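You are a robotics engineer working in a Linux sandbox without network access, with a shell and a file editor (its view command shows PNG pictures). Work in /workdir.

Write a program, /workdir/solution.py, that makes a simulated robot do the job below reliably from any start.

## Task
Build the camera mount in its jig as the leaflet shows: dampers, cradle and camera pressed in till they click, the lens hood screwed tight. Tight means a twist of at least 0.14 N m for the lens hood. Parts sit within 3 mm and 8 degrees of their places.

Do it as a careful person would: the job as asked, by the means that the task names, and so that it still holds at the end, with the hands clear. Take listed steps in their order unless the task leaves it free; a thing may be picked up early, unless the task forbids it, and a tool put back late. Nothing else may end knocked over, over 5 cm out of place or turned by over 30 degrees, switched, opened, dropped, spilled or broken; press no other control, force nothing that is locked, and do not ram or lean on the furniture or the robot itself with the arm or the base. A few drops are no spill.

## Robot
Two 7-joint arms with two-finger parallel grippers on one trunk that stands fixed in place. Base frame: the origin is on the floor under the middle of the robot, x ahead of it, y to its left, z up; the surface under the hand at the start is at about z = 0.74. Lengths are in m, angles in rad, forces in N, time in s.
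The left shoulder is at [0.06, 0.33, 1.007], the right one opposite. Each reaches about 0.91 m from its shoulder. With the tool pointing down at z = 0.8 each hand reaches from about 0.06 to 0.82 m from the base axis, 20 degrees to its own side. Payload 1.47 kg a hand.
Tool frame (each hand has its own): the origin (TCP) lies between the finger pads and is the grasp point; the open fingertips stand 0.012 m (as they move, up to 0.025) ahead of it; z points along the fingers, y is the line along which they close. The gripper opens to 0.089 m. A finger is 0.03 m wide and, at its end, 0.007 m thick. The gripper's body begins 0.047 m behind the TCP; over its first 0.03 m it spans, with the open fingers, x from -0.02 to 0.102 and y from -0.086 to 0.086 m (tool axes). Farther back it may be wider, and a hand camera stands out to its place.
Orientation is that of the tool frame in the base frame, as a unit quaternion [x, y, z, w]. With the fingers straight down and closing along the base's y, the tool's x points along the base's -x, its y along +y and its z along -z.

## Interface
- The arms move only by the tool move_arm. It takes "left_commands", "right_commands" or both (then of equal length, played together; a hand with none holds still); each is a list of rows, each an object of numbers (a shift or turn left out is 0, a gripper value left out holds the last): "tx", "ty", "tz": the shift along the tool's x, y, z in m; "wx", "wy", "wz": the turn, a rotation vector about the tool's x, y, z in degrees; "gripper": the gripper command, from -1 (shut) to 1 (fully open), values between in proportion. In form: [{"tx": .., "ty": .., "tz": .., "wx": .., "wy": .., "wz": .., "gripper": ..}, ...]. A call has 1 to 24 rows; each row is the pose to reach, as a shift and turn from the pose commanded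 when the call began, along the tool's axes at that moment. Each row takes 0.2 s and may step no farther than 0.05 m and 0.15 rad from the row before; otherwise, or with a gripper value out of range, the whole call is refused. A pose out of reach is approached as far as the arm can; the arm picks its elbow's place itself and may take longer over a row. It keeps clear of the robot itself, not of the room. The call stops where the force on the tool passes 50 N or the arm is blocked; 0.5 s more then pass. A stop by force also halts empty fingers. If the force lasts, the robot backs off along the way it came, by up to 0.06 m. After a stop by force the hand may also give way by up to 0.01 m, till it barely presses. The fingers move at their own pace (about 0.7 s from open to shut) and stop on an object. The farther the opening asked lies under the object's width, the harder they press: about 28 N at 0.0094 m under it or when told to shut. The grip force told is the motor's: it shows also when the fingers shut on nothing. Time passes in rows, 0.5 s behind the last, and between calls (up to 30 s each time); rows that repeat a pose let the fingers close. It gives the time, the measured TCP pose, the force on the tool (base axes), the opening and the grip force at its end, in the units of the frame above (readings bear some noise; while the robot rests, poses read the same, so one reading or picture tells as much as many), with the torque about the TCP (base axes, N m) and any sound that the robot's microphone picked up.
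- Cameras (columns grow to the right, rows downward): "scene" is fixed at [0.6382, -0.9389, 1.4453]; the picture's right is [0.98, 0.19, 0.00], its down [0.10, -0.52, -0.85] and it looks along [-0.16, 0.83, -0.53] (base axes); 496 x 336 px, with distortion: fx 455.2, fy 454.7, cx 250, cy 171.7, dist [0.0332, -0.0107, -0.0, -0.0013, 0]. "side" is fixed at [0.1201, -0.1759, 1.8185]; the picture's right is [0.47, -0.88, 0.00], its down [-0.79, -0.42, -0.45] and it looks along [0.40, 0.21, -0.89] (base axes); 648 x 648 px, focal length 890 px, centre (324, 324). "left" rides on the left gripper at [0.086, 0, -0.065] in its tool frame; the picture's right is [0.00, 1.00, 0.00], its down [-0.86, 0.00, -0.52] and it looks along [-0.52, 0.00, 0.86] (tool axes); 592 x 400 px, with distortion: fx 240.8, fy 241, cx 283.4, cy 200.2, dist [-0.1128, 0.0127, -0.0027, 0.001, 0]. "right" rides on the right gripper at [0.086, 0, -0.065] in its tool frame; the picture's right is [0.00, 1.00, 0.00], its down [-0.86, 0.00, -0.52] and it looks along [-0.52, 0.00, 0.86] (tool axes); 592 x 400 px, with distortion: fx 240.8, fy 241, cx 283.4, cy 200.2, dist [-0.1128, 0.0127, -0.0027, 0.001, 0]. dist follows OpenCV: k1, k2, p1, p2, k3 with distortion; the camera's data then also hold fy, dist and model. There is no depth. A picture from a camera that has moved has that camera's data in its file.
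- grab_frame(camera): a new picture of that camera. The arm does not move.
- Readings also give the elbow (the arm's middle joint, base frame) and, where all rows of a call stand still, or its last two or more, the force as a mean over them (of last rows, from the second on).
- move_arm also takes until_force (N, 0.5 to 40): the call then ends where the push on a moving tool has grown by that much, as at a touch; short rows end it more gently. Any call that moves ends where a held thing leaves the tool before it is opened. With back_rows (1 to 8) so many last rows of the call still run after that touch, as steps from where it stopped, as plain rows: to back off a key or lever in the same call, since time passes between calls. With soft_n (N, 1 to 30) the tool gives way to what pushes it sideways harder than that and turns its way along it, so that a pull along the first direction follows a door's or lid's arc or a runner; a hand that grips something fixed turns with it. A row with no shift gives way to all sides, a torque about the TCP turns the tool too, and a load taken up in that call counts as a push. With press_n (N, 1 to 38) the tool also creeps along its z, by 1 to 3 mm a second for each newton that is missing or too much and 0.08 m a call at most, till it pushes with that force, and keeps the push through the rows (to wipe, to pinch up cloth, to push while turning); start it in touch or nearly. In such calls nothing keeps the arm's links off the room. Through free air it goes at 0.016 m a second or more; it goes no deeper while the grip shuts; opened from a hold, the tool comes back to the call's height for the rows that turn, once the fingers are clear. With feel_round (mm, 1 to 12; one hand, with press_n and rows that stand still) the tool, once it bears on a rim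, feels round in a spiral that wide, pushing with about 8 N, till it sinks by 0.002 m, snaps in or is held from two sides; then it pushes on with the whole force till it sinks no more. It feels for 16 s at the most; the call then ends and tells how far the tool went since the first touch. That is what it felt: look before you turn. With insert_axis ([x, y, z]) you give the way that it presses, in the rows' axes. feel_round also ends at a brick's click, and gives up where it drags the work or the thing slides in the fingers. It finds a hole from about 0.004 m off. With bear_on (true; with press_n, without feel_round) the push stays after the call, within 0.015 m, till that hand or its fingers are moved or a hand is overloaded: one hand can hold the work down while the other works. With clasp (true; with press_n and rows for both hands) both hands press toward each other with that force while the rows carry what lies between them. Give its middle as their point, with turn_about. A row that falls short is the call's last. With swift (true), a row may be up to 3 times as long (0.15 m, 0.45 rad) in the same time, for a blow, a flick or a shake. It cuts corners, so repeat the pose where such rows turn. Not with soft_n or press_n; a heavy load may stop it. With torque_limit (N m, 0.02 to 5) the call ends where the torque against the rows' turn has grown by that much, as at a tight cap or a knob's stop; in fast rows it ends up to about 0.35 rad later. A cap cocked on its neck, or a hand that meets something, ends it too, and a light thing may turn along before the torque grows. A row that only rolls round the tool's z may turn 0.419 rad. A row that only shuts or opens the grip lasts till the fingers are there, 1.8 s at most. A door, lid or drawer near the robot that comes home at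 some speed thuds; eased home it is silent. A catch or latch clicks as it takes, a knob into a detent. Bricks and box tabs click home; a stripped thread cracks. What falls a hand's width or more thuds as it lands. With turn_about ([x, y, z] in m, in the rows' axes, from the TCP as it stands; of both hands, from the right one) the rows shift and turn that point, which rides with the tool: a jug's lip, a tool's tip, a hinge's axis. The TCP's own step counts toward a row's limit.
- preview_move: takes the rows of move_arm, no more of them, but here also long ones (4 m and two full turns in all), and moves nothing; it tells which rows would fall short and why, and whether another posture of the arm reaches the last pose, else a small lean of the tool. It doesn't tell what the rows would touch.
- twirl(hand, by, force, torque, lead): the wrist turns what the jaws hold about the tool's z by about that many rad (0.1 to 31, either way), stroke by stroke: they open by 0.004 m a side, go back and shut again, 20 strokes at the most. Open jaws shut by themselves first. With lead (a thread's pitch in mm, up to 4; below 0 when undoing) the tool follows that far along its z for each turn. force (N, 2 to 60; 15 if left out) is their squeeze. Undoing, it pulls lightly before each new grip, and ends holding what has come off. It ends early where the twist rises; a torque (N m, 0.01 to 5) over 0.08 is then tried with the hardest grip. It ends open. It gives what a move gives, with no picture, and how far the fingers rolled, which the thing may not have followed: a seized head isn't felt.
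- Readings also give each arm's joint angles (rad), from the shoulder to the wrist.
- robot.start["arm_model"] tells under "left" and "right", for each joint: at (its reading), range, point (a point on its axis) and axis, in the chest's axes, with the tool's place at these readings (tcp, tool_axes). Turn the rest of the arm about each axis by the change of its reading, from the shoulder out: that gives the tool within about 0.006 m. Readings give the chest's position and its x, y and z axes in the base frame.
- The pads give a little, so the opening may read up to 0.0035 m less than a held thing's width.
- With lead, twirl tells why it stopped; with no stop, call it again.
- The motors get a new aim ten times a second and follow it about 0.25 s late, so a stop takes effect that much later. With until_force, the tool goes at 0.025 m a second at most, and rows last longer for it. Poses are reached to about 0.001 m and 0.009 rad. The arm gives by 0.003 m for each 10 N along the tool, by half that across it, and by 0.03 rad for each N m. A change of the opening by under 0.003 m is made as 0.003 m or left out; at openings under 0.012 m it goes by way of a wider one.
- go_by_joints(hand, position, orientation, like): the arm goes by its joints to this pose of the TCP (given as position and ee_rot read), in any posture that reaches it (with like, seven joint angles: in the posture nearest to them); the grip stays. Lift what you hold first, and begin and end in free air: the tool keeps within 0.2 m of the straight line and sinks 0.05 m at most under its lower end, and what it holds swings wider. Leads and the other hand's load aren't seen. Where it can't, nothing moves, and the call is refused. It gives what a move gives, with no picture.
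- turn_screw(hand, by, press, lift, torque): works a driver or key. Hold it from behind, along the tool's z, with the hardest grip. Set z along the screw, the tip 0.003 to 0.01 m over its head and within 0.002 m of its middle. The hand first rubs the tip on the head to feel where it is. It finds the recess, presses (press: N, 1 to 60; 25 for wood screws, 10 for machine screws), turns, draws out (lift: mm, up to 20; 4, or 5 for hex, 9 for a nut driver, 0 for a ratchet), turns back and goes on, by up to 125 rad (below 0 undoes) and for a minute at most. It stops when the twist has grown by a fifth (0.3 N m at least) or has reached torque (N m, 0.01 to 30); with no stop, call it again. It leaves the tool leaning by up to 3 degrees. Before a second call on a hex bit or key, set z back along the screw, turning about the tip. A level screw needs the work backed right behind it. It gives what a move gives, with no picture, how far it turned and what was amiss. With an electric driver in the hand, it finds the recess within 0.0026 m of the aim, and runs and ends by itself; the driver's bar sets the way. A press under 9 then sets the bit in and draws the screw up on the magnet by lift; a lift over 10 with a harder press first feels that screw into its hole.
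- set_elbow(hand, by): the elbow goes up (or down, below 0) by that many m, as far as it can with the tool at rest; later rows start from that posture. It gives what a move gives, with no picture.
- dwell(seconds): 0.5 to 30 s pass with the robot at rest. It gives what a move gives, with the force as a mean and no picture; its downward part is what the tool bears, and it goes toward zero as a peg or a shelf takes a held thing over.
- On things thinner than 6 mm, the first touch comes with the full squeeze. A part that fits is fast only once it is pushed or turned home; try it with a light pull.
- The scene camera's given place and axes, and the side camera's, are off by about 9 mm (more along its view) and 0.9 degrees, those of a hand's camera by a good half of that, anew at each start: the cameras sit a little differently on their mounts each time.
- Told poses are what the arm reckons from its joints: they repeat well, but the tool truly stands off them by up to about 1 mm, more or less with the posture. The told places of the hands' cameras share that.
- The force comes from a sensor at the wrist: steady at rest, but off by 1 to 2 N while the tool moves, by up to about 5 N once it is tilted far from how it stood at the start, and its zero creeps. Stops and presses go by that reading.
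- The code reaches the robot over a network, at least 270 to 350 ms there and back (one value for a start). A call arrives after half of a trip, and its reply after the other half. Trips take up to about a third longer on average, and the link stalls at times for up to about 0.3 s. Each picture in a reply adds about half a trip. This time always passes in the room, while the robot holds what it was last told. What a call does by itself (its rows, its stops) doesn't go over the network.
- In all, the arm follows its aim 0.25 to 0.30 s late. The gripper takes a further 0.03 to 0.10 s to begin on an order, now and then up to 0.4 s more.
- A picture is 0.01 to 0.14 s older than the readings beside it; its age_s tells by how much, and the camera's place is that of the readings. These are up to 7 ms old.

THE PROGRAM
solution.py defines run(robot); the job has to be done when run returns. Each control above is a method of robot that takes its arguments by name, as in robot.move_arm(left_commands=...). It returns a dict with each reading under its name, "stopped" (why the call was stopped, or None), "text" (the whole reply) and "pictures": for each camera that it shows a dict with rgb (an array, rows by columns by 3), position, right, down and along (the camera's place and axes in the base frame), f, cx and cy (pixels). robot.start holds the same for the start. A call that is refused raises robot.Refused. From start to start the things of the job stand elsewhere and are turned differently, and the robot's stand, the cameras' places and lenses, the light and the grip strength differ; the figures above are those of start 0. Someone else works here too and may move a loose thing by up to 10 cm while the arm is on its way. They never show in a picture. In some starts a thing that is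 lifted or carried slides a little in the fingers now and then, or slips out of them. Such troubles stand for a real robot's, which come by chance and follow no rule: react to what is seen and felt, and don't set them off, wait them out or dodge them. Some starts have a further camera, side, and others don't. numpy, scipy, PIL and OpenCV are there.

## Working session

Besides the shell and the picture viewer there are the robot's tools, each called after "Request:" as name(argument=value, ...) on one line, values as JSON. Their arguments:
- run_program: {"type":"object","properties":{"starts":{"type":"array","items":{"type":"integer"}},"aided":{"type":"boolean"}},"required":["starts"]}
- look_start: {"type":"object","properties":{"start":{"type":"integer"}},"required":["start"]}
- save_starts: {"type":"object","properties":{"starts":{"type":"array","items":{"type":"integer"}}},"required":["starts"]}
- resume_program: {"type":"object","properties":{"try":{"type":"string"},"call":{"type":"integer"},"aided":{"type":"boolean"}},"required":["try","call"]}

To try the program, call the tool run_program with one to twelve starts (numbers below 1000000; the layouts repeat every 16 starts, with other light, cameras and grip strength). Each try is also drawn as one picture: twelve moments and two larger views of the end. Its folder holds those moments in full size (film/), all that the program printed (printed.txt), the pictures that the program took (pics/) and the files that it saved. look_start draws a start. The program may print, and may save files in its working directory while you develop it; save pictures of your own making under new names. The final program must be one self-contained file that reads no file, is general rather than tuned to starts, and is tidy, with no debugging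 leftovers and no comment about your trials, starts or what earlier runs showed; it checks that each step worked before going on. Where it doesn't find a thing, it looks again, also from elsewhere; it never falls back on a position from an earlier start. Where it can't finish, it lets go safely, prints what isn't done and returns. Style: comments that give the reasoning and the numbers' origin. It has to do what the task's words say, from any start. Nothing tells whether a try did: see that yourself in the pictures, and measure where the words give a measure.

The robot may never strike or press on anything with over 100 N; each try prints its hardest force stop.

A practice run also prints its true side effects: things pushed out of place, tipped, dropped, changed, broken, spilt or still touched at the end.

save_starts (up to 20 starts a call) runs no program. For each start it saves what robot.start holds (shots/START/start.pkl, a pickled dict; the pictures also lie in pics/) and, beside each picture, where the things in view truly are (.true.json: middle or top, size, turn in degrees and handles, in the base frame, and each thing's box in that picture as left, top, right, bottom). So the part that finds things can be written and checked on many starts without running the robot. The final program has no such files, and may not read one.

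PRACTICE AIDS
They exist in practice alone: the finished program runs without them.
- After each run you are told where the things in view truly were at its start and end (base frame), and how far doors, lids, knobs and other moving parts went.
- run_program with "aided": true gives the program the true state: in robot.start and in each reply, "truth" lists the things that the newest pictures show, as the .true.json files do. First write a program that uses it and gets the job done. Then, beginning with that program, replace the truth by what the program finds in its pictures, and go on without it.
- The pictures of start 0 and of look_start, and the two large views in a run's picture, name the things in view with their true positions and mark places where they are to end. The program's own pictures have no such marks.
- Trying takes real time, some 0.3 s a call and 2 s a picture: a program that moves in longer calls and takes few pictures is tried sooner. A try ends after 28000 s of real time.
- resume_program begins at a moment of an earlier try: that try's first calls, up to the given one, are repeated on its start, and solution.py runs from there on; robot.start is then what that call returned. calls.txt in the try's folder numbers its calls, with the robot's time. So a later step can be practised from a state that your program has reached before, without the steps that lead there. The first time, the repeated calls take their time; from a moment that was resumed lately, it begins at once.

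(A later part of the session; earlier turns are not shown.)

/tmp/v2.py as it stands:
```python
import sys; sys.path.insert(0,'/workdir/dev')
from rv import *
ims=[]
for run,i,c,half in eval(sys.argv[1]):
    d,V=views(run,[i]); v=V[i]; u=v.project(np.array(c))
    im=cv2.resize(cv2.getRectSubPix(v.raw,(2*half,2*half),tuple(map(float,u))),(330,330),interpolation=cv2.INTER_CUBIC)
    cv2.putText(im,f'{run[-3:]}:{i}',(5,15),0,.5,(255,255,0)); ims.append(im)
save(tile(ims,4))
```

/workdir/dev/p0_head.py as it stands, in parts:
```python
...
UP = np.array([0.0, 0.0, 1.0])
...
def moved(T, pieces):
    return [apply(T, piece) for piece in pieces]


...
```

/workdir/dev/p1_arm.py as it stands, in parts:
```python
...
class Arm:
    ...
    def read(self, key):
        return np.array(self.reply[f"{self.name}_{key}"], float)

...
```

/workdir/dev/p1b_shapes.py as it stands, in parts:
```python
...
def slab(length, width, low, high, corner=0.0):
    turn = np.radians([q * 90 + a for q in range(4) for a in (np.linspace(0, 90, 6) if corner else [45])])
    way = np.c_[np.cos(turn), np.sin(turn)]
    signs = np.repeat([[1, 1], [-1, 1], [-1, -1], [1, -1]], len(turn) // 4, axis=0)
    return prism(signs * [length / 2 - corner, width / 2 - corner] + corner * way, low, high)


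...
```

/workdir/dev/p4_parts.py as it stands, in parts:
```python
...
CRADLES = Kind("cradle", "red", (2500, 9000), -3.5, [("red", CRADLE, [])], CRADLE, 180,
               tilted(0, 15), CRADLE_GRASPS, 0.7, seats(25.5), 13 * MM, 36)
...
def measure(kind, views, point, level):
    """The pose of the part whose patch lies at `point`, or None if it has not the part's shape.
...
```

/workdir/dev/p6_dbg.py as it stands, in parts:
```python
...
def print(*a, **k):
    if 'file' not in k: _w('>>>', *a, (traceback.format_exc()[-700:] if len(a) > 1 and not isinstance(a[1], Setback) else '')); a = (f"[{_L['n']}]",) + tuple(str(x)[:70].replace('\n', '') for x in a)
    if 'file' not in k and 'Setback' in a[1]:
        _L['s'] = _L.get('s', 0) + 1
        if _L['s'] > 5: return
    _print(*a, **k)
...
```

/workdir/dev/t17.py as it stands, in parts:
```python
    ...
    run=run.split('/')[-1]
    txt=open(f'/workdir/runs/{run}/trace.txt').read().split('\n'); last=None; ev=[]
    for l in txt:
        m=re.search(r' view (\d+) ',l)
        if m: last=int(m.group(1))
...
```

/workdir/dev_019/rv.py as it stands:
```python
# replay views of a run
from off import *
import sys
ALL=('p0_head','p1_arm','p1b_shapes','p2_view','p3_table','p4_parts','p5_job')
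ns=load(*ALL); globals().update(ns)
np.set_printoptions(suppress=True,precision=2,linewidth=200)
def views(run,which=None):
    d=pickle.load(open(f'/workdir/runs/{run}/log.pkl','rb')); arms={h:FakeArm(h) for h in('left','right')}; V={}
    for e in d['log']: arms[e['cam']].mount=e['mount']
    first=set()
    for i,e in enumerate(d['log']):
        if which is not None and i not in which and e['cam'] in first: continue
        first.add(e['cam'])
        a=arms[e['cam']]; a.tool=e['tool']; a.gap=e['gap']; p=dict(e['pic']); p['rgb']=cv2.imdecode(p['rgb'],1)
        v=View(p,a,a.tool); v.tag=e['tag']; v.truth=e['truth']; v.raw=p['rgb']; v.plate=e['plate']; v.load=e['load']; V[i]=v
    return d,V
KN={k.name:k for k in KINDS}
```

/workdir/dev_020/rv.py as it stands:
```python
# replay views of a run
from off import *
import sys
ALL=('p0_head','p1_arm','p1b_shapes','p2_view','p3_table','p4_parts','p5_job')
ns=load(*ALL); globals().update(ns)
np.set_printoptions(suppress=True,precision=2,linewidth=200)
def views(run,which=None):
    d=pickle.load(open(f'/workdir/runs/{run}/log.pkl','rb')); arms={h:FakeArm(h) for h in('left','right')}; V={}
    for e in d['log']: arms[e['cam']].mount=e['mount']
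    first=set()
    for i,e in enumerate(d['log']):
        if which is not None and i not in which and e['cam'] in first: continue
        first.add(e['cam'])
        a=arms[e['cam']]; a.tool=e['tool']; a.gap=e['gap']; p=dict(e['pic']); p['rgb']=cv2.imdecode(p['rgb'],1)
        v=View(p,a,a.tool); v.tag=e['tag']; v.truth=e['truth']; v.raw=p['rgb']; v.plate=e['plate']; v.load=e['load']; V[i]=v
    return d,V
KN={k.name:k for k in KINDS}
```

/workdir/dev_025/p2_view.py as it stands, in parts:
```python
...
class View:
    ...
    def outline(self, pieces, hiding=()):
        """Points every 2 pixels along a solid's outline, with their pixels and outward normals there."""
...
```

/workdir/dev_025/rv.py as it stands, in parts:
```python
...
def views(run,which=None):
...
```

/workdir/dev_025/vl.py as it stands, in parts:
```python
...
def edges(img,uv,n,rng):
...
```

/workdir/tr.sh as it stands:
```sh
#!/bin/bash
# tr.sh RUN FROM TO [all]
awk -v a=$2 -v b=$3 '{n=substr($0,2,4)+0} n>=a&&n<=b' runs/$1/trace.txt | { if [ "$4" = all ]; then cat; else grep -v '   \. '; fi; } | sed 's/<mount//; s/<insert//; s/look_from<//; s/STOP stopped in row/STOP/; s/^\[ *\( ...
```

Request:
run_program(starts=[326,327,328,331,332,334,335,336,337,340,341,343], aided=true)

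```text
start 326: the program ran to its end; ended at 1508 s after 719 calls; force stops 0; side effects: none; picture: runs/030_start326/film.png
truly, at the start (base frame, m): rubber damper middle [0.653, 0.114, 0.76], turned -87.0 degrees; rubber damper middle [0.49, 0.066, 0.76], turned 98.0 degrees; rubber damper middle [0.468, -0.002, 0.76], turned -107.0 degrees; rubber damper middle [0.697, 0.168, 0.76], turned -37.0 degrees; camera cradle middle [0.523, -0.215, 0.76], turned -119.0 degrees; mapping camera middle [0.699, -0.093, 0.766], turned -78.0 degrees; lens hood middle [0.659, 0.245, 0.749], turned -28.0 degrees; cradle rest middle [0.55, -0.2, 0.747], turned -90.0 degrees; damper holder middle [0.565, 0.195, 0.747], turned -90.0 degrees; hanger plate middle [0.58, -0.01, 0.764], turned -90.0 degrees
truly, at the end (base frame, m): rubber damper middle [0.6, 0.033, 0.778], turned -76.0 degrees; rubber damper middle [0.562, 0.033, 0.778], turned 120.0 degrees; rubber damper middle [0.598, -0.053, 0.778], turned -148.0 degrees; rubber damper middle [0.56, -0.053, 0.778], turned 74.0 degrees; camera cradle middle [0.58, -0.01, 0.792], turned -90.0 degrees; mapping camera middle [0.58, -0.01, 0.814], turned -90.0 degrees; lens hood middle [0.58, -0.01, 0.844], turned -56.0 degrees
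[54] Setback: the left arm was stopped (test drop damper)
[105] Setback: the fingers met something on the way to the damper
[129] Setback: the left arm was stopped (test drop damper)
[393] Setback: the right arm was stopped (test drop cradle)
[433] Setback: the right arm was stopped (test drop cradle)
[719] The camera mount is built.
[719] sim 1508 s, cpu 126 s, 177 views

start 327: the program ran to its end; ended at 1365 s after 659 calls; force stops 0; side effects: none; picture: runs/030_start327/film.png
truly, at the start (base frame, m): rubber damper middle [0.55, 0.105, 0.76], turned 72.0 degrees; rubber damper middle [0.508, 0.15, 0.76], turned 32.0 degrees; rubber damper middle [0.729, -0.101, 0.76], turned -68.0 degrees; rubber damper middle [0.559, 0.15, 0.76], turned -98.0 degrees; camera cradle middle [0.581, -0.157, 0.756], turned -36.0 degrees; mapping camera middle [0.777, -0.197, 0.766], turned -82.0 degrees; lens hood middle [0.675, 0.375, 0.749], turned -59.0 degrees; damper holder middle [0.665, 0.245, 0.747], turned -90.0 degrees; hanger plate middle [0.68, 0.04, 0.764], turned -90.0 degrees; cradle rest middle [0.633, -0.195, 0.747], turned -106.0 degrees
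truly, at the end (base frame, m): rubber damper middle [0.7, 0.083, 0.778], turned 101.0 degrees; rubber damper middle [0.698, -0.003, 0.778], turned 55.0 degrees; rubber damper middle [0.662, 0.083, 0.778], turned 4.0 degrees; rubber damper middle [0.66, -0.003, 0.778], turned -103.0 degrees; camera cradle middle [0.68, 0.04, 0.792], turned -91.0 degrees; mapping camera middle [0.68, 0.04, 0.814], turned -91.0 degrees; lens hood middle [0.68, 0.04, 0.844], turned -84.0 degrees
[65] Setback: the right arm was stopped (test drop damper)
[129] Setback: the left arm was stopped (test drop damper)
[335] Setback: the left arm was stopped (test drop cradle)
[378] Setback: the left arm was stopped (test drop cradle)
[461] Setback: the right arm was stopped (test drop camera)
[659] The camera mount is built.
[659] sim 1365 s, cpu 77 s, 164 views

start 328: the program ran to its end; ended at 872 s after 439 calls; force stops 0; side effects: none; picture: runs/030_start328/film.png
truly, at the start (base frame, m): rubber damper middle [0.736, -0.131, 0.76], turned 73.0 degrees; rubber damper middle [0.73, -0.195, 0.76], turned -127.0 degrees; rubber damper middle [0.725, -0.085, 0.76], turned 39.0 degrees; rubber damper middle [0.749, -0.026, 0.76], turned 48.0 degrees; camera cradle middle [0.45, -0.124, 0.747], turned -151.0 degrees; mapping camera middle [0.702, -0.36, 0.766], turned 149.0 degrees; lens hood middle [0.494, 0.102, 0.749], turned -147.0 degrees; damper holder middle [0.615, 0.095, 0.747], turned -90.0 degrees; cradle rest middle [0.6, -0.3, 0.747], turned -90.0 degrees; hanger plate middle [0.63, -0.11, 0.764], turned -90.0 degrees
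truly, at the end (base frame, m): rubber damper middle [0.693, -0.142, 0.755], turned 61.0 degrees; rubber damper middle [0.649, -0.153, 0.778], turned -152.0 degrees; rubber damper middle [0.611, -0.067, 0.778], turned 167.0 degrees; rubber damper middle [0.611, -0.153, 0.778], turned 32.0 degrees; camera cradle middle [0.45, -0.124, 0.747], turned -151.0 degrees; mapping camera middle [0.702, -0.36, 0.766], turned 149.0 degrees; lens hood middle [0.494, 0.102, 0.749], turned -147.0 degrees
[66] Setback: the right arm was stopped (test drop damper)
[104] Setback: no hand can get at the damper
[132] Setback: the right arm was stopped (test drop damper)
[154] Setback: no hand can get at the damper
[177] Setback: no hand can get at the damper
[439] Not done: 1 x damper not fitted; 1 x cradle not fitted; 1 x camera not
[439] sim 872 s, cpu 124 s, 120 views

start 331: the program ran to its end; ended at 1527 s after 760 calls; force stops 0; side effects: none; picture: runs/030_start331/film.png
truly, at the start (base frame, m): rubber damper middle [0.389, 0.09, 0.76], turned 135.0 degrees; rubber damper middle [0.692, 0.105, 0.76], turned -175.0 degrees; rubber damper middle [0.492, -0.065, 0.749], turned 79.0 degrees; rubber damper middle [0.744, -0.143, 0.76], turned -12.0 degrees; camera cradle middle [0.393, -0.169, 0.747], turned -82.0 degrees; mapping camera middle [0.693, -0.025, 0.766], turned 176.0 degrees; lens hood middle [0.408, -0.038, 0.749], turned -47.0 degrees; cradle rest middle [0.55, -0.25, 0.747], turned -90.0 degrees; damper holder middle [0.565, 0.145, 0.747], turned -90.0 degrees; hanger plate middle [0.58, -0.06, 0.764], turned -90.0 degrees
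truly, at the end (base frame, m): rubber damper middle [0.598, -0.103, 0.778], turned 150.0 degrees; rubber damper middle [0.6, -0.017, 0.778], turned 75.0 degrees; rubber damper middle [0.562, -0.017, 0.778], turned 142.0 degrees; rubber damper middle [0.56, -0.103, 0.778], turned -43.0 degrees; camera cradle middle [0.58, -0.06, 0.792], turned -91.0 degrees; mapping camera middle [0.58, -0.06, 0.814], turned -90.0 degrees; lens hood middle [0.58, -0.06, 0.844], turned -53.0 degrees
[74] Setback: the left arm was stopped (test drop damper)
[111] Setback: the left arm was stopped (test drop damper)
[151] Setback: the left arm was stopped (stopped in row 1 (left hand): the held thing
[395] Setback: the right arm was stopped (test drop cradle)
[457] Setback: the left arm was stopped (stopped in row 3 (left hand): the held thing
[760] The camera mount is built.
[760] sim 1527 s, cpu 106 s, 194 views

start 332: the program ran to its end; ended at 1705 s after 829 calls; force stops 0; side effects: none; picture: runs/030_start332/film.png
truly, at the start (base frame, m): rubber damper middle [0.666, 0.096, 0.749], turned -119.0 degrees; rubber damper middle [0.491, 0.304, 0.76], turned 43.0 degrees; rubber damper middle [0.441, -0.038, 0.76], turned 40.0 degrees; rubber damper middle [0.723, 0.01, 0.76], turned 128.0 degrees; camera cradle middle [0.687, -0.24, 0.747], turned -3.0 degrees; mapping camera middle [0.675, -0.386, 0.766], turned 16.0 degrees; lens hood middle [0.485, 0.032, 0.749], turned -63.0 degrees; damper holder middle [0.601, 0.133, 0.747], turned -118.0 degrees; hanger plate middle [0.58, -0.06, 0.764], turned -90.0 degrees
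truly, at the end (base frame, m): rubber damper middle [0.56, -0.103, 0.778], turned -76.0 degrees; rubber damper middle [0.562, -0.017, 0.778], turned 41.0 degrees; rubber damper middle [0.6, -0.017, 0.778], turned 55.0 degrees; rubber damper middle [0.598, -0.103, 0.778], turned 112.0 degrees; camera cradle middle [0.58, -0.06, 0.792], turned -91.0 degrees; mapping camera middle [0.58, -0.06, 0.814], turned 89.0 degrees; lens hood middle [0.58, -0.06, 0.844], turned 159.0 degrees
[60] Setback: the right arm was stopped (test drop damper)
[147] Setback: the left arm was stopped (test drop damper)
[187] Setback: no hand can get at the damper
[328] Setback: the left arm was stopped (stopped in row 11 (left hand): the held thin
[419] Setback: the right arm was stopped (test drop cradle)
[829] The camera mount is built.
[829] sim 1705 s, cpu 115 s, 216 views

start 334: the program ran to its end; ended at 1811 s after 876 calls; force stops 0; side effects: none; picture: runs/030_start334/film.png
truly, at the start (base frame, m): rubber damper middle [0.687, 0.363, 0.76], turned -121.0 degrees; rubber damper middle [0.511, 0.282, 0.76], turned 165.0 degrees; rubber damper middle [0.404, 0.205, 0.749], turned 179.0 degrees; rubber damper middle [0.567, 0.315, 0.76], turned -29.0 degrees; camera cradle middle [0.685, -0.226, 0.747], turned 3.0 degrees; mapping camera middle [0.688, 0.123, 0.766], turned -113.0 degrees; lens hood middle [0.631, -0.089, 0.749], turned -7.0 degrees; cradle rest middle [0.55, -0.15, 0.747], turned -90.0 degrees; hanger plate middle [0.58, 0.04, 0.764], turned -90.0 degrees; damper holder middle [0.43, 0.127, 0.747], turned -87.0 degrees
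truly, at the end (base frame, m): rubber damper middle [0.562, 0.083, 0.778], turned -169.0 degrees; rubber damper middle [0.6, 0.083, 0.778], turned 165.0 degrees; rubber damper middle [0.599, -0.003, 0.778], turned 133.0 degrees; rubber damper middle [0.561, -0.003, 0.778], turned -36.0 degrees; camera cradle middle [0.58, 0.04, 0.792], turned 89.0 degrees; mapping camera middle [0.58, 0.04, 0.814], turned -91.0 degrees; lens hood middle [0.58, 0.04, 0.844], turned -177.0 degrees
[107] Setback: the right arm was stopped (test drop damper)
[169] Setback: the right arm was stopped (test drop damper)
[264] Setback: the left arm was stopped (stopped in row 10 (left hand): the held thin
[412] Setback: the right arm was stopped (test drop cradle)
[479] Setback: the left arm was stopped (test drop cradle)
[876] The camera mount is built.
[876] sim 1810 s, cpu 154 s, 208 views

start 335: the program ran to its end; ended at 1881 s after 848 calls; force stops 0; side effects: none; picture: runs/030_start335/film.png
truly, at the start (base frame, m): rubber damper middle [0.446, 0.12, 0.76], turned -3.0 degrees; rubber damper middle [0.653, 0.33, 0.76], turned 67.0 degrees; rubber damper middle [0.616, 0.156, 0.76], turned 136.0 degrees; rubber damper middle [0.454, 0.057, 0.76], turned 124.0 degrees; camera cradle middle [0.491, -0.225, 0.747], turned 77.0 degrees; mapping camera middle [0.733, 0.018, 0.766], turned 35.0 degrees; lens hood middle [0.724, 0.212, 0.749], turned 87.0 degrees; cradle rest middle [0.6, -0.15, 0.747], turned -90.0 degrees; hanger plate middle [0.63, 0.04, 0.764], turned -90.0 degrees; damper holder middle [0.615, 0.245, 0.747], turned -90.0 degrees
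truly, at the end (base frame, m): rubber damper middle [0.65, 0.083, 0.778], turned 29.0 degrees; rubber damper middle [0.648, -0.003, 0.778], turned 75.0 degrees; rubber damper middle [0.61, -0.003, 0.778], turned -107.0 degrees; rubber damper middle [0.612, 0.083, 0.778], turned 129.0 degrees; camera cradle middle [0.63, 0.04, 0.792], turned 89.0 degrees; mapping camera middle [0.63, 0.04, 0.814], turned 89.0 degrees; lens hood middle [0.63, 0.04, 0.844], turned 88.0 degrees
[54] Setback: the left arm was stopped (test drop damper)
[115] Setback: the right arm was stopped (test drop damper)
[338] Setback: the right arm was stopped (test drop cradle)
[379] Setback: the left arm was stopped (test drop cradle)
[455] Setback: the right arm was stopped (test drop camera)
[848] The camera mount is built.
[848] sim 1880 s, cpu 143 s, 194 views

start 336: the program ran to its end; ended at 1315 s after 639 calls; force stops 0; side effects: none; picture: runs/030_start336/film.png
truly, at the start (base frame, m): rubber damper middle [0.655, 0.236, 0.76], turned 63.0 degrees; rubber damper middle [0.431, 0.067, 0.76], turned 152.0 degrees; rubber damper middle [0.742, 0.134, 0.76], turned 13.0 degrees; rubber damper middle [0.529, 0.206, 0.76], turned 10.0 degrees; camera cradle middle [0.561, -0.196, 0.747], turned -64.0 degrees; mapping camera middle [0.672, -0.07, 0.766], turned 32.0 degrees; lens hood middle [0.463, 0.139, 0.749], turned -135.0 degrees; damper holder middle [0.565, 0.295, 0.747], turned -90.0 degrees; hanger plate middle [0.58, 0.09, 0.764], turned -90.0 degrees
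truly, at the end (base frame, m): rubber damper middle [0.56, 0.047, 0.778], turned -96.0 degrees; rubber damper middle [0.562, 0.133, 0.778], turned -161.0 degrees; rubber damper middle [0.598, 0.047, 0.778], turned 130.0 degrees; rubber damper middle [0.6, 0.133, 0.778], turned 0.0 degrees; camera cradle middle [0.58, 0.09, 0.792], turned 89.0 degrees; mapping camera middle [0.58, 0.09, 0.814], turned 89.0 degrees; lens hood middle [0.58, 0.09, 0.844], turned 33.0 degrees
[56] Setback: the left arm was stopped (test drop damper)
[118] Setback: the right arm was stopped (test drop damper)
[277] Setback: the left arm was stopped (stopped in row 3 (left hand): the held thing
[350] Setback: the right arm was stopped (test drop cradle)
[392] Setback: the right arm was stopped (test drop cradle)
[639] The camera mount is built.
[639] sim 1315 s, cpu 81 s, 166 views

start 337: the program ran to its end; ended at 1492 s after 762 calls; force stops 0; side effects: dm hood on the floor; picture: runs/030_start337/film.png
truly, at the start (base frame, m): rubber damper middle [0.668, 0.106, 0.76], turned 142.0 degrees; rubber damper middle [0.706, 0.193, 0.76], turned 47.0 degrees; rubber damper middle [0.367, 0.21, 0.76], turned -129.0 degrees; rubber damper middle [0.469, 0.148, 0.76], turned 90.0 degrees; camera cradle middle [0.411, -0.064, 0.747], turned 31.0 degrees; mapping camera middle [0.635, -0.043, 0.766], turned 118.0 degrees; lens hood middle [0.442, 0.082, 0.749], turned -61.0 degrees; cradle rest middle [0.55, -0.1, 0.747], turned -90.0 degrees; hanger plate middle [0.58, 0.09, 0.764], turned -90.0 degrees; damper holder middle [0.565, 0.295, 0.747], turned -90.0 degrees
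truly, at the end (base frame, m): rubber damper middle [0.599, 0.047, 0.778], turned 134.0 degrees; rubber damper middle [0.599, 0.133, 0.778], turned 4.0 degrees; rubber damper middle [0.561, 0.047, 0.778], turned -101.0 degrees; rubber damper middle [0.561, 0.133, 0.778], turned 113.0 degrees; camera cradle middle [0.58, 0.09, 0.792], turned 90.0 degrees; mapping camera middle [0.58, 0.09, 0.814], turned 90.0 degrees; lens hood middle [-0.579, -1.258, 0.021], turned 50.0 degrees
[54] Setback: the left arm was stopped (test drop damper)
[113] Setback: the right arm was stopped (test drop damper)
[326] Setback: the right arm was stopped (test drop cradle)
[364] Setback: the right arm was stopped (test drop cradle)
[447] Setback: the left arm was stopped (test drop camera)
[762] Not done: 1 x lens hood not fitted; the lens hood is not tight
[762] sim 1492 s, cpu 138 s, 221 views

start 340: the program ran to its end; ended at 1127 s after 550 calls; force stops 0; side effects: none; picture: runs/030_start340/film.png
truly, at the start (base frame, m): rubber damper middle [0.743, 0.3, 0.76], turned 115.0 degrees; rubber damper middle [0.44, 0.162, 0.76], turned 83.0 degrees; rubber damper middle [0.759, 0.397, 0.76], turned -15.0 degrees; rubber damper middle [0.524, 0.126, 0.76], turned -16.0 degrees; camera cradle middle [0.655, -0.262, 0.747], turned 99.0 degrees; mapping camera middle [0.801, -0.187, 0.766], turned 159.0 degrees; lens hood middle [0.728, 0.083, 0.749], turned 7.0 degrees; cradle rest middle [0.6, -0.1, 0.747], turned -90.0 degrees; hanger plate middle [0.63, 0.09, 0.764], turned -90.0 degrees
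truly, at the end (base frame, m): rubber damper middle [0.648, 0.047, 0.778], turned 94.0 degrees; rubber damper middle [0.612, 0.133, 0.778], turned 85.0 degrees; rubber damper middle [0.65, 0.133, 0.778], turned -34.0 degrees; rubber damper middle [0.61, 0.047, 0.778], turned -17.0 degrees; camera cradle middle [0.63, 0.09, 0.792], turned -91.0 degrees; mapping camera middle [0.63, 0.09, 0.814], turned -91.0 degrees; lens hood middle [0.63, 0.09, 0.844], turned -68.0 degrees
[56] Setback: the left arm was stopped (test drop damper)
[93] Setback: the left arm was stopped (test drop damper)
[268] Setback: the right arm was stopped (test drop cradle)
[305] Setback: the right arm was stopped (test drop cradle)
[381] Setback: the right arm was stopped (test drop camera)
[550] The camera mount is built.
[550] sim 1127 s, cpu 73 s, 148 views

start 341: the program ran to its end; ended at 1234 s after 691 calls; force stops 0; side effects: none; picture: runs/030_start341/film.png
truly, at the start (base frame, m): rubber damper middle [0.734, -0.183, 0.76], turned 153.0 degrees; rubber damper middle [0.657, -0.18, 0.76], turned -96.0 degrees; rubber damper middle [0.707, 0.2, 0.76], turned 80.0 degrees; rubber damper middle [0.55, -0.184, 0.76], turned 9.0 degrees; camera cradle middle [0.497, 0.006, 0.747], turned 25.0 degrees; mapping camera middle [0.685, -0.252, 0.766], turned -40.0 degrees; lens hood middle [0.771, -0.003, 0.749], turned -31.0 degrees; damper holder middle [0.615, 0.145, 0.747], turned -90.0 degrees; hanger plate middle [0.63, -0.06, 0.764], turned -90.0 degrees
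truly, at the end (base frame, m): rubber damper middle [0.611, -0.017, 0.778], turned 77.0 degrees; rubber damper middle [0.649, -0.103, 0.778], turned -167.0 degrees; rubber damper middle [0.649, -0.017, 0.778], turned 82.0 degrees; rubber damper middle [0.611, -0.103, 0.778], turned -8.0 degrees; camera cradle middle [0.527, -0.006, 0.746], turned 54.0 degrees; mapping camera middle [0.685, -0.252, 0.766], turned -40.0 degrees; lens hood middle [0.771, -0.003, 0.749], turned -31.0 degrees
[62] Setback: the right arm was stopped (test drop damper)
[102] Setback: the right arm was stopped (test drop damper)
[308] Setback: the right arm was stopped (test drop cradle)
[344] Setback: the fingers missed the cradle
[365] Setback: the fingers missed the cradle
[691] Not done: 1 x cradle not fitted; 1 x camera not fitted; 1 x lens hood 
[691] sim 1234 s, cpu 97 s, 198 views

start 343: the program ran to its end; ended at 1194 s after 607 calls; force stops 0; side effects: none; picture: runs/030_start343/film.png
truly, at the start (base frame, m): rubber damper middle [0.55, 0.105, 0.76], turned 72.0 degrees; rubber damper middle [0.508, 0.15, 0.76], turned 32.0 degrees; rubber damper middle [0.729, -0.101, 0.76], turned -68.0 degrees; rubber damper middle [0.56, 0.15, 0.76], turned -98.0 degrees; camera cradle middle [0.581, -0.157, 0.756], turned -36.0 degrees; mapping camera middle [0.777, -0.197, 0.766], turned -82.0 degrees; lens hood middle [0.675, 0.374, 0.749], turned -59.0 degrees; cradle rest middle [0.633, -0.195, 0.747], turned -106.0 degrees; hanger plate middle [0.68, 0.04, 0.764], turned -90.0 degrees; damper holder middle [0.665, 0.245, 0.747], turned -90.0 degrees
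truly, at the end (base frame, m): rubber damper middle [0.7, 0.083, 0.778], turned 86.0 degrees; rubber damper middle [0.698, -0.003, 0.778], turned 48.0 degrees; rubber damper middle [0.662, 0.083, 0.778], turned 102.0 degrees; rubber damper middle [0.66, -0.003, 0.778], turned -109.0 degrees; camera cradle middle [0.68, 0.04, 0.792], turned -91.0 degrees; mapping camera middle [0.68, 0.04, 0.814], turned -90.0 degrees; lens hood middle [0.68, 0.04, 0.844], turned -4.0 degrees
[67] Setback: the right arm was stopped (test drop damper)
[104] Setback: the right arm was stopped (test drop damper)
[314] Setback: the left arm was stopped (test drop cradle)
[353] Setback: the left arm was stopped (test drop cradle)
[434] Setback: the right arm was stopped (test drop camera)
[607] The camera mount is built.
[607] sim 1194 s, cpu 73 s, 154 views
```

```bash
cd /workdir; f(){ echo == $1; grep -E "FOUND|PICK|SETDOWN|>>>|HANDOVER|DROP" runs/030_start$1/trace.txt | awk -v n=$2 '{s=$0; sub(/^\[ */,"",s); if (s+0>=n) print}' | cut -c1-150 | head -$3; }; f 341 300 9; f 328 60 8;  f 335 455 40; g(){ grep " view " runs/030_start$1/trace.txt | awk -v n=$2 -v m=$3 '{s=$0; sub(/^\[ */,"",s); if (s+0>=n && s+0<=m) print}' | cut -c1-70; }; g 341 326 344; g 328 98 105; W=170 ./tr.sh 030_start341 303 309 all;  W=170 ./tr.sh 030_start341 336 346 all; grep -h "FOUND cam.*truetilt [1-9]" runs/030_*/trace.txt
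```

```text
== 341
[ 307  581.0] DROP cradle 7 10
[ 308  582.4] >>> Setback: the right arm was stopped (test drop cradle) 
[ 332  623.3] FOUND cradle at [525.6  -4.  757. ] tilt 1.5 ERR [-0.4  2.  11. ] truetilt 180 yaw 0.4
[ 336  631.0] PICK right cradle grasp 0 fit cost 6.0 roll 19 lean 2
[ 344  649.0] >>> Setback: the fingers missed the cradle 
[ 352  659.7] FOUND cradle at [524.5  -4.4 755.1] tilt 0.0 ERR [-1.5  1.6  9.1] truetilt 180 yaw 0.2
[ 356  666.2] PICK right cradle grasp 0 fit cost 5.9 roll 19 lean 0
[ 365  682.5] >>> Setback: the fingers missed the cradle 
[ 373  692.9] FOUND cradle at [525.   -3.4 757. ] tilt 1.7
== 328
[  65  132.8] DROP damper 3 9
[  66  134.1] >>> Setback: the right arm was stopped (test drop damper) 
[  88  172.4] FOUND damper at [ 693.8 -141.6  757. ] tilt 46.7 ERR [0.8 0.4 2. ] truetilt 48
[  92  181.0] FOUND damper at [725.8 -84.4 761.7] tilt 0.0 ERR [0.8 0.6 1.7] truetilt 0
[  92  181.0] PICK right damper grasp 1 fit cost 3.0 roll 9 lean 10
[  99  193.3] SETDOWN right damper grasp 1 fit cost 3.2 roll -7 lean 10 [530.   20.  760.2]
[ 104  204.7] >>> Setback: no hand can get at the damper 
[ 114  224.5] FOUND damper at [528.3  19.  761.1] tilt 0.0 ERR [-0.7 -0.   1.1] truetilt 0
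== 335
[ 455  900.2] >>> Setback: the right arm was stopped (test drop camera) 
[ 480  952.0] FOUND camera at [739.5   8.2 759.8] tilt 90.0 ERR [-0.5 -0.8 -0.2] truetilt 90 yaw -0.2
[ 480  952.0] PICK right camera grasp 33 shift cost 13.9 roll -21 lean 20
[ 492  996.0] SETDOWN right camera grasp 33 shift cost 14.8 roll 49 lean 20 [470.   40.  760.1]
[ 509 1034.7] FOUND camera at [469.9  41.5 762. ] tilt 86.7 ERR [-0.1  1.5  2. ] truetilt 90 yaw 0.3
[ 513 1054.8] PICK left camera grasp 20 fit cost 23.7 roll 124 lean 42
[ 522 1075.4] SETDOWN left camera grasp ? fit cost 10.6 roll -41 lean 45 [470.   40.  766.3]
[ 525 1083.8] >>> Setback: the left arm was stopped (stopped in row 15 (left hand): the held thing left the tool; the commanded pose is now the measur
[ 547 1125.2] FOUND camera at [482.7  58.1 761.1] tilt 90.0 ERR [0.7 0.1 1.1] truetilt 90 yaw 0.0
[ 547 1125.2] PICK left camera grasp 32 shift cost 12.4 roll 63 lean 0
[ 556 1155.5] SETDOWN left camera grasp 32 shift cost 12.6 roll -7 lean 0 [430.  -20.  760.1]
[ 570 1186.7] FOUND camera at [429.1 -18.3 760.6] tilt 90.0 ERR [ 0.1 -0.3  0.6] truetilt 90 yaw 0.2
[ 574 1201.2] PICK right camera grasp 17 fit cost 20.0 roll 92 lean 60
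[ 623 1318.6] FOUND lens hood at [723.7 211.2 750. ] tilt 0.0 ERR [-0.3 -0.8  1. ] truetilt 0
[ 628 1327.0] PICK left lens hood grasp 0 fit cost 5.6 roll -53 lean 0
[ 637 1346.0] DROP lens hood 3 7
[ 638 1347.5] >>> Setback: the left arm was stopped (test drop lens hood) 
[ 659 1390.4] FOUND lens hood at [696.8 192.4 748.5] tilt 180.0 ERR [-0.2 -0.6 -0.5] truetilt 180
[ 665 1405.5] PICK left lens hood grasp 17 pass cost 5.6 roll -5 lean 0
[ 678 1435.9] HANDOVER
[ 697 1473.8] >>> Setback: the hands touched 
[ 698 1475.2] SETDOWN left lens hood grasp ? pass cost 2.0 roll -7 lean 0 [490.    0.  749.3]
[ 709 1500.6] FOUND lens hood at [490.8  -1.4 748.2] tilt 180.0
[ 715 1513.5] PICK right lens hood grasp 17 pass cost 5.3 roll 2 lean 0
[ 728 1544.0] HANDOVER
[ 746 1585.9] >>> Setback: the hands touched 
[ 747 1587.3] SETDOWN right lens hood grasp ? pass cost 2.0 roll 27 lean 0 [510.  -40.  749.3]
[ 758 1610.0] FOUND lens hood at [510.3 -37.2 748.6] tilt 180.0 ERR [-0.7 -0.2 -0.4] truetilt 180
[ 766 1630.3] PICK right lens hood grasp 17 pass cost 5.3 roll 27 lean 0
[ 779 1662.4] HANDOVER
[ 848 1880.4] >>> The camera mount is built. 
[ 848 1880.4] >>> sim 1880 s, cpu 143 s, 194 views 
[ 328  615.3]    view 89 look_from<survey
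[ 330  620.9]    view 90 look_from<peek<find<mount
[ 332  623.3]    view 91 look_from<peek<find<mount
[ 334  627.8]    view 92 look_from<peek<inspect<mount
[ 336  631.0]    view 93 look_from<peek<inspect<mount
[ 340  640.0]    view 94 sight<close_in<pick<mount
[ 343  646.9]    view 95 sight<close_in<pick<mount
[  98  191.6]    view 33 sight<close_in<pick<shift<make_room<mount
303 . r _srows<line<settle<close_in<pick p[496.5 7.7 770.6] F[0.4 0.1 -0.1] Tz0.01 g58.0 q3 0.46 q7 0.47 
304 . r _srows<line<settle<close_in<pick p[495.8 8.5 769.5] F[0.4 0.2 -0.3] Tz0.0 g58.0 q3 0.46 q7 0.47 
305 . r grip<seize<pick p[496.5 8.1 770.2] F[0.3 -0. 0.1] Tz0.01 g45.2 q3 0.47 q7 0.46 
305 INSERT
306 . r _srows<line<travel p[496.3 8.5 831. ] F[0.4 0.2 -0.8] Tz0.0 g45.2 q3 0.55 q7 0.42 
307 . r _srows<line<travel p[628.7 -58.2 858.6] F[0.3 0.2 0. ] Tz0.0 g53.2 q3 0.66 q7 -0.87 
307 DROP cradle 7 10
308 . r grip<_srows<line<travel p[628.6 -58.5 858.5] F[0.3 0.2 -0.1] Tz0.0 g0.0 q3 0.65 q7 -0.86 
308 >>> Setback: the right arm was stopped (test drop cradle) 
309 . r recover p[628.7 -58.5 858.5] F[0.3 0.2 -0.1] Tz0.0 g0.0 q3 0.65 q7 -0.86 
336 view 93 peek<inspect
336 fit remeasure share 0.87 moved [0.5 -0.6 -1.1] turn [-0. 0. 0.2] plate at [629.6 -58.2 766.3] tilt 0.0 ERR [-0.4 1.8 0.3] truetilt 0 yaw 0.8
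336 PICK right cradle grasp 0 fit cost 6.0 roll 19 lean 2
337 . r _srows<line<travel<close_in<pick p[526.2 -4.8 828.1] F[0.4 0.1 -0.3] Tz0.0 g88.8 q3 1.15 q7 0.19 
338 . r lift_elbow<travel<close_in<pick p[526.4 -4.9 828.8] F[0.3 0.5 -0.2] Tz0.0 g88.8 q3 0.31 q7 -0.22 
339 . r grip<close_in<pick p[526.3 -4.8 828.7] F[0.6 0.1 -0.2] Tz0.0 g57.6 q3 0.31 q7 -0.22 
340 view 94 sight<close_in<pick
340 fit sight share 0.83 moved [-1. -0. -0.] turn [0. -0. -0.1] cradle at [524.6 -4.1 757. ] tilt 1.5 ERR [-1.4 1.9 11. ] truetilt 180 yaw 0.3
341 . r _srows<line<settle<close_in<pick p[525.7 -3.8 824.5] F[0.5 0.3 -0.2] Tz0.0 g57.6 q3 0.31 q7 -0.21 
342 . r _srows<nudge<feel<close_in<pick p[524.6 -3.6 779.1] F[0.6 0.1 -0.2] Tz0.0 g57.6 q3 0.29 q7 -0.19 
343 view 95 sight<close_in<pick
343 fit sight share 0.78 moved [-0.4 0.1 -0. ] turn [0. -0. -0.] cradle at [524.2 -4. 757. ] tilt 1.5 ERR [-1.8 2. 11. ] truetilt 180 yaw 0.3
344 . r grip<seize<pick p[524.6 -3.6 779.1] F[0.5 0.1 -0.1] Tz0.0 g0.0 q3 0.29 q7 -0.19 
344 >>> Setback: the fingers missed the cradle 
345 . r recover p[524.6 -3.6 779.1] F[0.5 0.1 -0.1] Tz-0.01 g0.0 q3 0.29 q7 -0.19 
346 . r grip<recover p[524.6 -3.6 779.1] F[0.5 0.1 -0.1] Tz0.0 g14.0 q3 0.29 q7 -0.19 
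[ 536 1055.0] FOUND camera at [700.4 -48.3 760.3] tilt 90.0 ERR [1.4 2.7 0.3] truetilt 90 yaw 0.4
[ 578 1149.1] FOUND camera at [434.8  31.8 760.5] tilt 90.0 ERR [0.8 0.8 0.5] truetilt 90 yaw 0.2
[ 484  949.0] FOUND camera at [740.  -70.7 771.6] tilt 15.2 ERR [-1.   0.3  0.6] truetilt 16 yaw -0.2
[ 592 1138.0] FOUND camera at [691.9  89.3 768.7] tilt 90.0 ERR [-0.1  1.3 -0.3] truetilt 90 yaw -34.7
[ 619 1206.7] FOUND camera at [ 411.2 -119.4  768.4] tilt 90.0 ERR [ 0.2  0.6 -0.6] truetilt 90 yaw -37.4
[ 480  952.0] FOUND camera at [739.5   8.2 759.8] tilt 90.0 ERR [-0.5 -0.8 -0.2] truetilt 90 yaw -0.2
[ 509 1034.7] FOUND camera at [469.9  41.5 762. ] tilt 86.7 ERR [-0.1  1.5  2. ] truetilt 90 yaw 0.3
[ 547 1125.2] FOUND camera at [482.7  58.1 761.1] tilt 90.0 ERR [0.7 0.1 1.1] truetilt 90 yaw 0.0
[ 570 1186.7] FOUND camera at [429.1 -18.3 760.6] tilt 90.0 ERR [ 0.1 -0.3  0.6] truetilt 90 yaw 0.2
[ 471  909.5] FOUND camera at [624.9 -98.5 769.3] tilt 90.0 ERR [ 0.9 -0.5  0.3] truetilt 90 yaw -84.8
[ 407  781.0] FOUND camera at [699.   18.3 773.4] tilt 16.7 ERR [-0.   0.3  1.4] truetilt 16 yaw 0.4
```

```bash
cd /workdir; grep -h -B1 "FOUND cradle" runs/030_start326/trace.txt runs/030_start343/trace.txt | grep -E "view|FOUND" | cut -c1-100 | head -8; W=190 ./tr.sh 030_start335 684 697 all | cut -c1-200;  W=190 ./tr.sh 030_start335 741 746 all | cut -c1-200; W=190 ./tr.sh 030_start335 792 801 all | cut -c1-200; W=190 ./tr.sh 029_start307 146 151 all | cut -c1-200
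```

```text
[ 377  762.2]    view 92 look_from<peek<find<mount
[ 377  762.2] FOUND cradle at [ 523.4 -212.6  760.7] tilt 0.8 ERR [0.4 2.4 0.7] truetilt 0 yaw 0.9
[ 416  834.5]    view 104 look_from<peek<find<mount
[ 416  834.5] FOUND cradle at [ 550.  -105.4  770.1] tilt 25.2 ERR [0.  2.6 1.1] truetilt 25 yaw 0.9
[ 456  906.4]    view 116 look_from<peek<find<mount
[ 456  906.4] FOUND cradle at [559.2 -73.6 784.7] tilt 46.4 ERR [0.2 2.4 0.7] truetilt 47 yaw 0.9
[ 299  536.2]    view 77 look_from<peek<find<mount
[ 299  536.2] FOUND cradle at [ 581.9 -155.2  757.6] tilt 11.2 ERR [0.9 1.8 1.6] truetilt 9 yaw 0.3
684 . r _srows<line<travel<hand_over p[460.3 -139.6 850.3] F[0.7 -2. -0.8] Tz0.04 g54.9 q3 0.40 q7 0.34 
685 . r _srows<line<hand_over p[499.5 -49.9 849.7] F[0.8 -2.2 -0.6] Tz0.03 g54.9 q3 0.49 q7 0.38 
686 view 170 hand_over
687 . r _srows<line<hand_over p[420. -50.3 849.8] F[0.7 -2.2 -0.7] Tz0.03 g54.9 q3 0.53 q7 0.23 
688 view 171 hand_over
688 fit hand_over share 0.91 moved [-0.3 -0.7 0.6] turn [1.6 -0. 0.9] lens hood at [460. 18.3 849.8] tilt 91.8 ERR [-1. -0.7 0.8] truetilt 90
689 . r _srows<line<hand_over p[460.4 -20.2 849.4] F[-1.2 -4.2 5.4] Tz-0.14 g54.9 q3 0.54 q7 0.29 
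690 . r _srows<nudge<feel<hand_over p[461.2 -19.4 849.6] F[0. -2.2 2. ] Tz-0.02 g54.9 q3 0.54 q7 0.29 STOP 3 (right hand): the force on the tool changed by as much as was asked; the commande
691 . r grip<hand_over p[460.3 -19.3 849.7] F[-0.1 -2.3 3.4] Tz-0.05 g54.9 q3 0.54 q7 0.29 
692 . r _srows<line<hand_over p[460.9 -149.5 851.2] F[0.7 10.2 16.7] Tz-0.1 g54.9 q3 0.38 q7 0.34 
693 . r _srows<line<hand_over p[461.9 -155. 850. ] F[0.7 14.8 23.9] Tz-0.03 g54.9 q3 0.37 q7 0.35 
694 . r _srows<line<travel<park<hand_over p[463.8 -168.6 902.6] F[0.7 -1.8 -0.5] Tz0.01 g54.9 q3 0.38 q7 0.44 
695 . r _srows<line<travel<park<hand_over p[462.1 -154.9 913.3] F[1. -2. -0.4] Tz0.06 g54.9 q3 0.40 q7 0.45 
696 . r _srows<line<travel<park<hand_over p[419.9 -659.8 1081.7] F[0.8 -0.7 -0.6] Tz-0.02 g54.9 q3 0.04 q7 -0.04 
697 . r by_joints<park<hand_over p[420.2 -659.6 1079.5] F[0.7 -0.5 -0.3] Tz-0.01 g54.9 q3 0.04 q7 -0.04 
697 >>> Setback: the hands touched 
741 . l _srows<nudge<feel<hand_over p[465.1 6.3 850.2] F[1.6 -2. 2.5] Tz-0.27 g54.2 q3 0.17 q7 0.31 STOP 9 (left hand): the force on the tool changed by as much as was asked; the commanded p
742 . l grip<hand_over p[465.1 6.3 850.2] F[1.5 -2.1 2.3] Tz-0.25 g54.2 q3 0.17 q7 0.31 
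743 . l _srows<line<hand_over p[466.6 142.6 850.2] F[0.5 -8. 11.1] Tz-0.19 g54.2 q3 0.02 q7 0.32 
744 . l _srows<line<travel<park<hand_over p[466.3 146.2 908.5] F[1.3 -2.1 1.9] Tz-0.24 g54.2 q3 0.02 q7 0.43 
745 . l _srows<line<travel<park<hand_over p[419.9 659.9 1077.8] F[-0.3 -0.1 0.3] Tz0.0 g54.2 q3 -0.33 q7 -0.06 
746 . l by_joints<park<hand_over p[420.2 659.5 1079.8] F[-0.1 -0.4 0.4] Tz-0.01 g54.2 q3 -0.33 q7 -0.05 
746 >>> Setback: the hands touched 
792 . l grip<seize<hand_over p[463.2 -1.9 851.9] F[1.3 -2.1 2.1] Tz-0.25 g40.9 q3 0.47 q7 0.29 
793 . r grip<let_go<hand_over p[460. -37.2 850.5] F[0.6 -2.1 -0.5] Tz0.0 g54.9 q3 0.85 q7 -1.25 
794 . r _srows<line<hand_over p[459.6 -136.8 850.4] F[0.4 -2. -0.6] Tz-0.01 g54.9 q3 0.74 q7 -1.18 
795 . r _srows<line<travel<park<hand_over p[459.6 -136.6 871.8] F[0.2 -2. -0.7] Tz-0.05 g54.9 q3 0.77 q7 -1.14 
796 . r _srows<line<travel<park<hand_over p[421.8 -660.2 1080.9] F[0.1 -0.6 0.1] Tz-0.01 g54.9 q3 0.62 q7 -0.02 
797 . r by_joints<park<hand_over p[419.8 -659.6 1079.9] F[0.3 -0.6 -0.1] Tz-0.01 g54.9 q3 0.26 q7 -0.04 
797 INSERT
798 . l _srows<line<travel p[463.2 -1.7 912.4] F[1.3 -2.5 1.9] Tz-0.23 g40.9 q3 0.51 q7 0.41 
799 . l _srows<line<travel p[546.1 18.6 905.6] F[0. -0.7 0.4] Tz-0.07 g40.9 q3 0.32 q7 0.91 
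800 . l _srows<line<travel p[628.9 39.4 899.1] F[-0.4 -0.6 0.2] Tz0.0 g40.9 q3 0.29 q7 0.05 
801 view 188 see_load
801 fit see_load share 0.96 moved [-0.4 0.2 -0.5] turn [-0.1 -0.2 -0. ] lens hood at [628. 38.6 880.2] tilt 0.3 ERR [-2. -0.4 -0.8] truetilt 2
146 view 47 hand_over
146 fit hand_over share 1.00 moved [0.4 -1.2 -0.1] turn [1.5 -1.5 -1.5] damper at [460.3 22.4 827.1] tilt 46.4 ERR [0.3 -1.6 1.1] truetilt 47
147 . r _srows<line<hand_over p[459.2 -16.3 864.3] F[-0.2 0.1 -0.5] Tz-0.04 g23.9 q3 0.64 q7 0.99 
148 . r _srows<nudge<feel<hand_over p[460.5 -5.4 852.5] F[-0.4 0. -0.3] Tz-0.05 g23.9 q3 0.65 q7 0.96 STOP 12 (right hand): the force on the tool changed by as much as was asked (hand on the
149 . r grip<hand_over p[460.6 -5.5 852.6] F[-0.3 0.2 -0.3] Tz-0.05 g23.9 q3 0.65 q7 0.96 
150 . r _srows<line<hand_over p[456.3 -107.6 949.1] F[-0.1 0.2 -0.3] Tz-0.02 g23.9 q3 0.49 q7 1.09 
151 . r by_joints<park<hand_over p[420.4 -659.3 1079.9] F[0. 0.3 -0.2] Tz-0.02 g23.9 q3 -0.04 q7 -0.04 
151 >>> Setback: the hands touched 
```

```bash
cd /workdir; python3 /tmp/v2.py "[('030_start341',90,(.526,-.005,.75),110),('030_start341',91,(.526,-.005,.75),110),('030_start326',91,(.523,-.213,.76),110),('030_start326',92,(.523,-.213,.76),110),('030_start343',77,(.582,-.155,.757),110),('030_start326',116,(.559,-.074,.785),110),('030_start328',30,(.693,-.142,.755),70),('030_start328',29,(.693,-.142,.755),70)]"; grep -B3 "FOUND damper at \[ 693" runs/030_start328/trace.txt | head -4 | cut -c1-80
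```

```text
[  86  170.1]    view 28 look_from<peek<find<mount
[  87  172.4]    . r _srows<line<travel<look_from<peek<find<mount p[664.  -73.1 
[  88  172.4]    view 29 look_from<peek<find<mount
[  88  172.4] FOUND damper at [ 693.8 -141.6  757. ] tilt 46.7 ERR [0.8 0.4 2. ]
```

View /tmp/a.png

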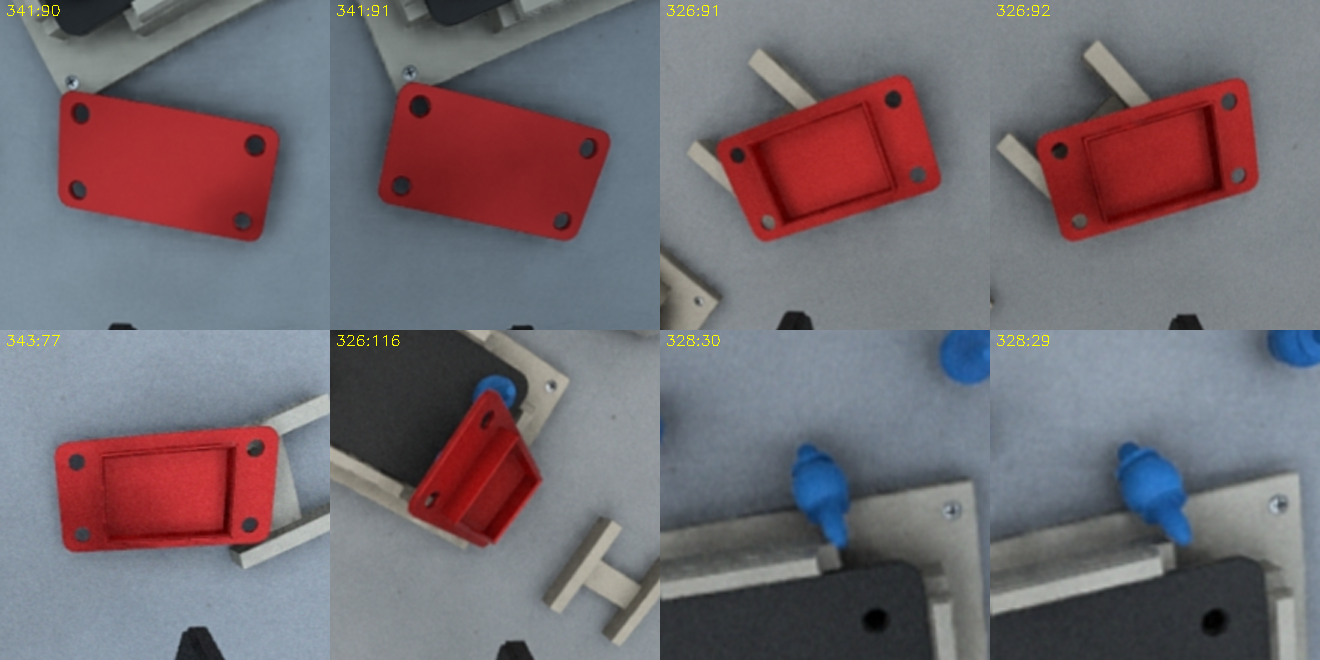

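```bash
cd /workdir/dev; cat > t22.py <<'E'
from rv import *
import re,glob
out={0:[],1:[]}
runs=sorted(glob.glob('/workdir/runs/02[1569]_*'))+sorted(glob.glob('/workdir/runs/030_*'))
for run in runs[int(sys.argv[1])::2]:
    run=run.split('/')[-1]
    txt=open(f'/workdir/runs/{run}/trace.txt').read().split('\n'); last=None; ev=[]
    for l in txt:
        m=re.search(r' view (\d+) ',l)
        if m: last=int(m.group(1))
        m=re.search(r'FOUND cradle at \[(.*?)\] tilt (\S+)',l)
        if m: ev.append((np.array(m.group(1).split(),float)*1e-3,last,'truetilt 180' in l))
    ev=ev[:4]
    d,V=views(run,[i for e in ev for i in (e[1]-1,e[1])])
    for p,i,up in ev:
        vs=[V[i-1],V[i]]; P=measure(CRADLES,vs,p-UP*.0035,d['level'])
        if P is None: continue
        s=[]
        for v in vs:
            _,px,n=v.outline(moved(P,[slab(60,42,0,1)]),v.fingers); s+=list(v.edges('red',px,n,5)[1])
        out[up].append(np.median(s))
np.set_printoptions(precision=3)
for k in out: print(k,np.sort(out[k]))
E
export OMP_NUM_THREADS=1; python3 t22.py 0 & python3 t22.py 1; wait
```

```text
0 [0.01  0.028 0.029 0.029 0.03  0.031 0.032 0.032 0.032 0.032 0.033 0.033 0.033 0.033 0.034 0.034 0.035 0.035 0.036 0.036 0.036 0.036 0.037 0.038 0.038 0.038 0.038 0.039 0.039 0.039 0.039 0.039 0.04
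 0.04  0.04  0.04  0.041 0.041 0.041 0.041 0.043 0.043 0.044 0.044 0.045 0.045 0.046 0.046 0.047 0.047 0.047 0.048 0.048 0.049 0.05  0.053 0.053 0.054 0.054 0.057]
1 [0.009 0.009]
0 [0.027 0.029 0.03  0.031 0.031 0.032 0.032 0.033 0.033 0.034 0.034 0.034 0.034 0.034 0.034 0.034 0.035 0.036 0.036 0.036 0.036 0.036 0.037 0.037 0.037 0.037 0.037 0.038 0.038 0.039 0.04  0.04  0.04
 0.04  0.041 0.041 0.041 0.041 0.042 0.042 0.043 0.043 0.043 0.043 0.043 0.044 0.044 0.044 0.044 0.045 0.045 0.045 0.045 0.046 0.046 0.046 0.046 0.047 0.047 0.047 0.049 0.049 0.05  0.051 0.051 0.052
 0.053 0.054 0.055 0.055 0.059 0.063 0.065]
1 []
```

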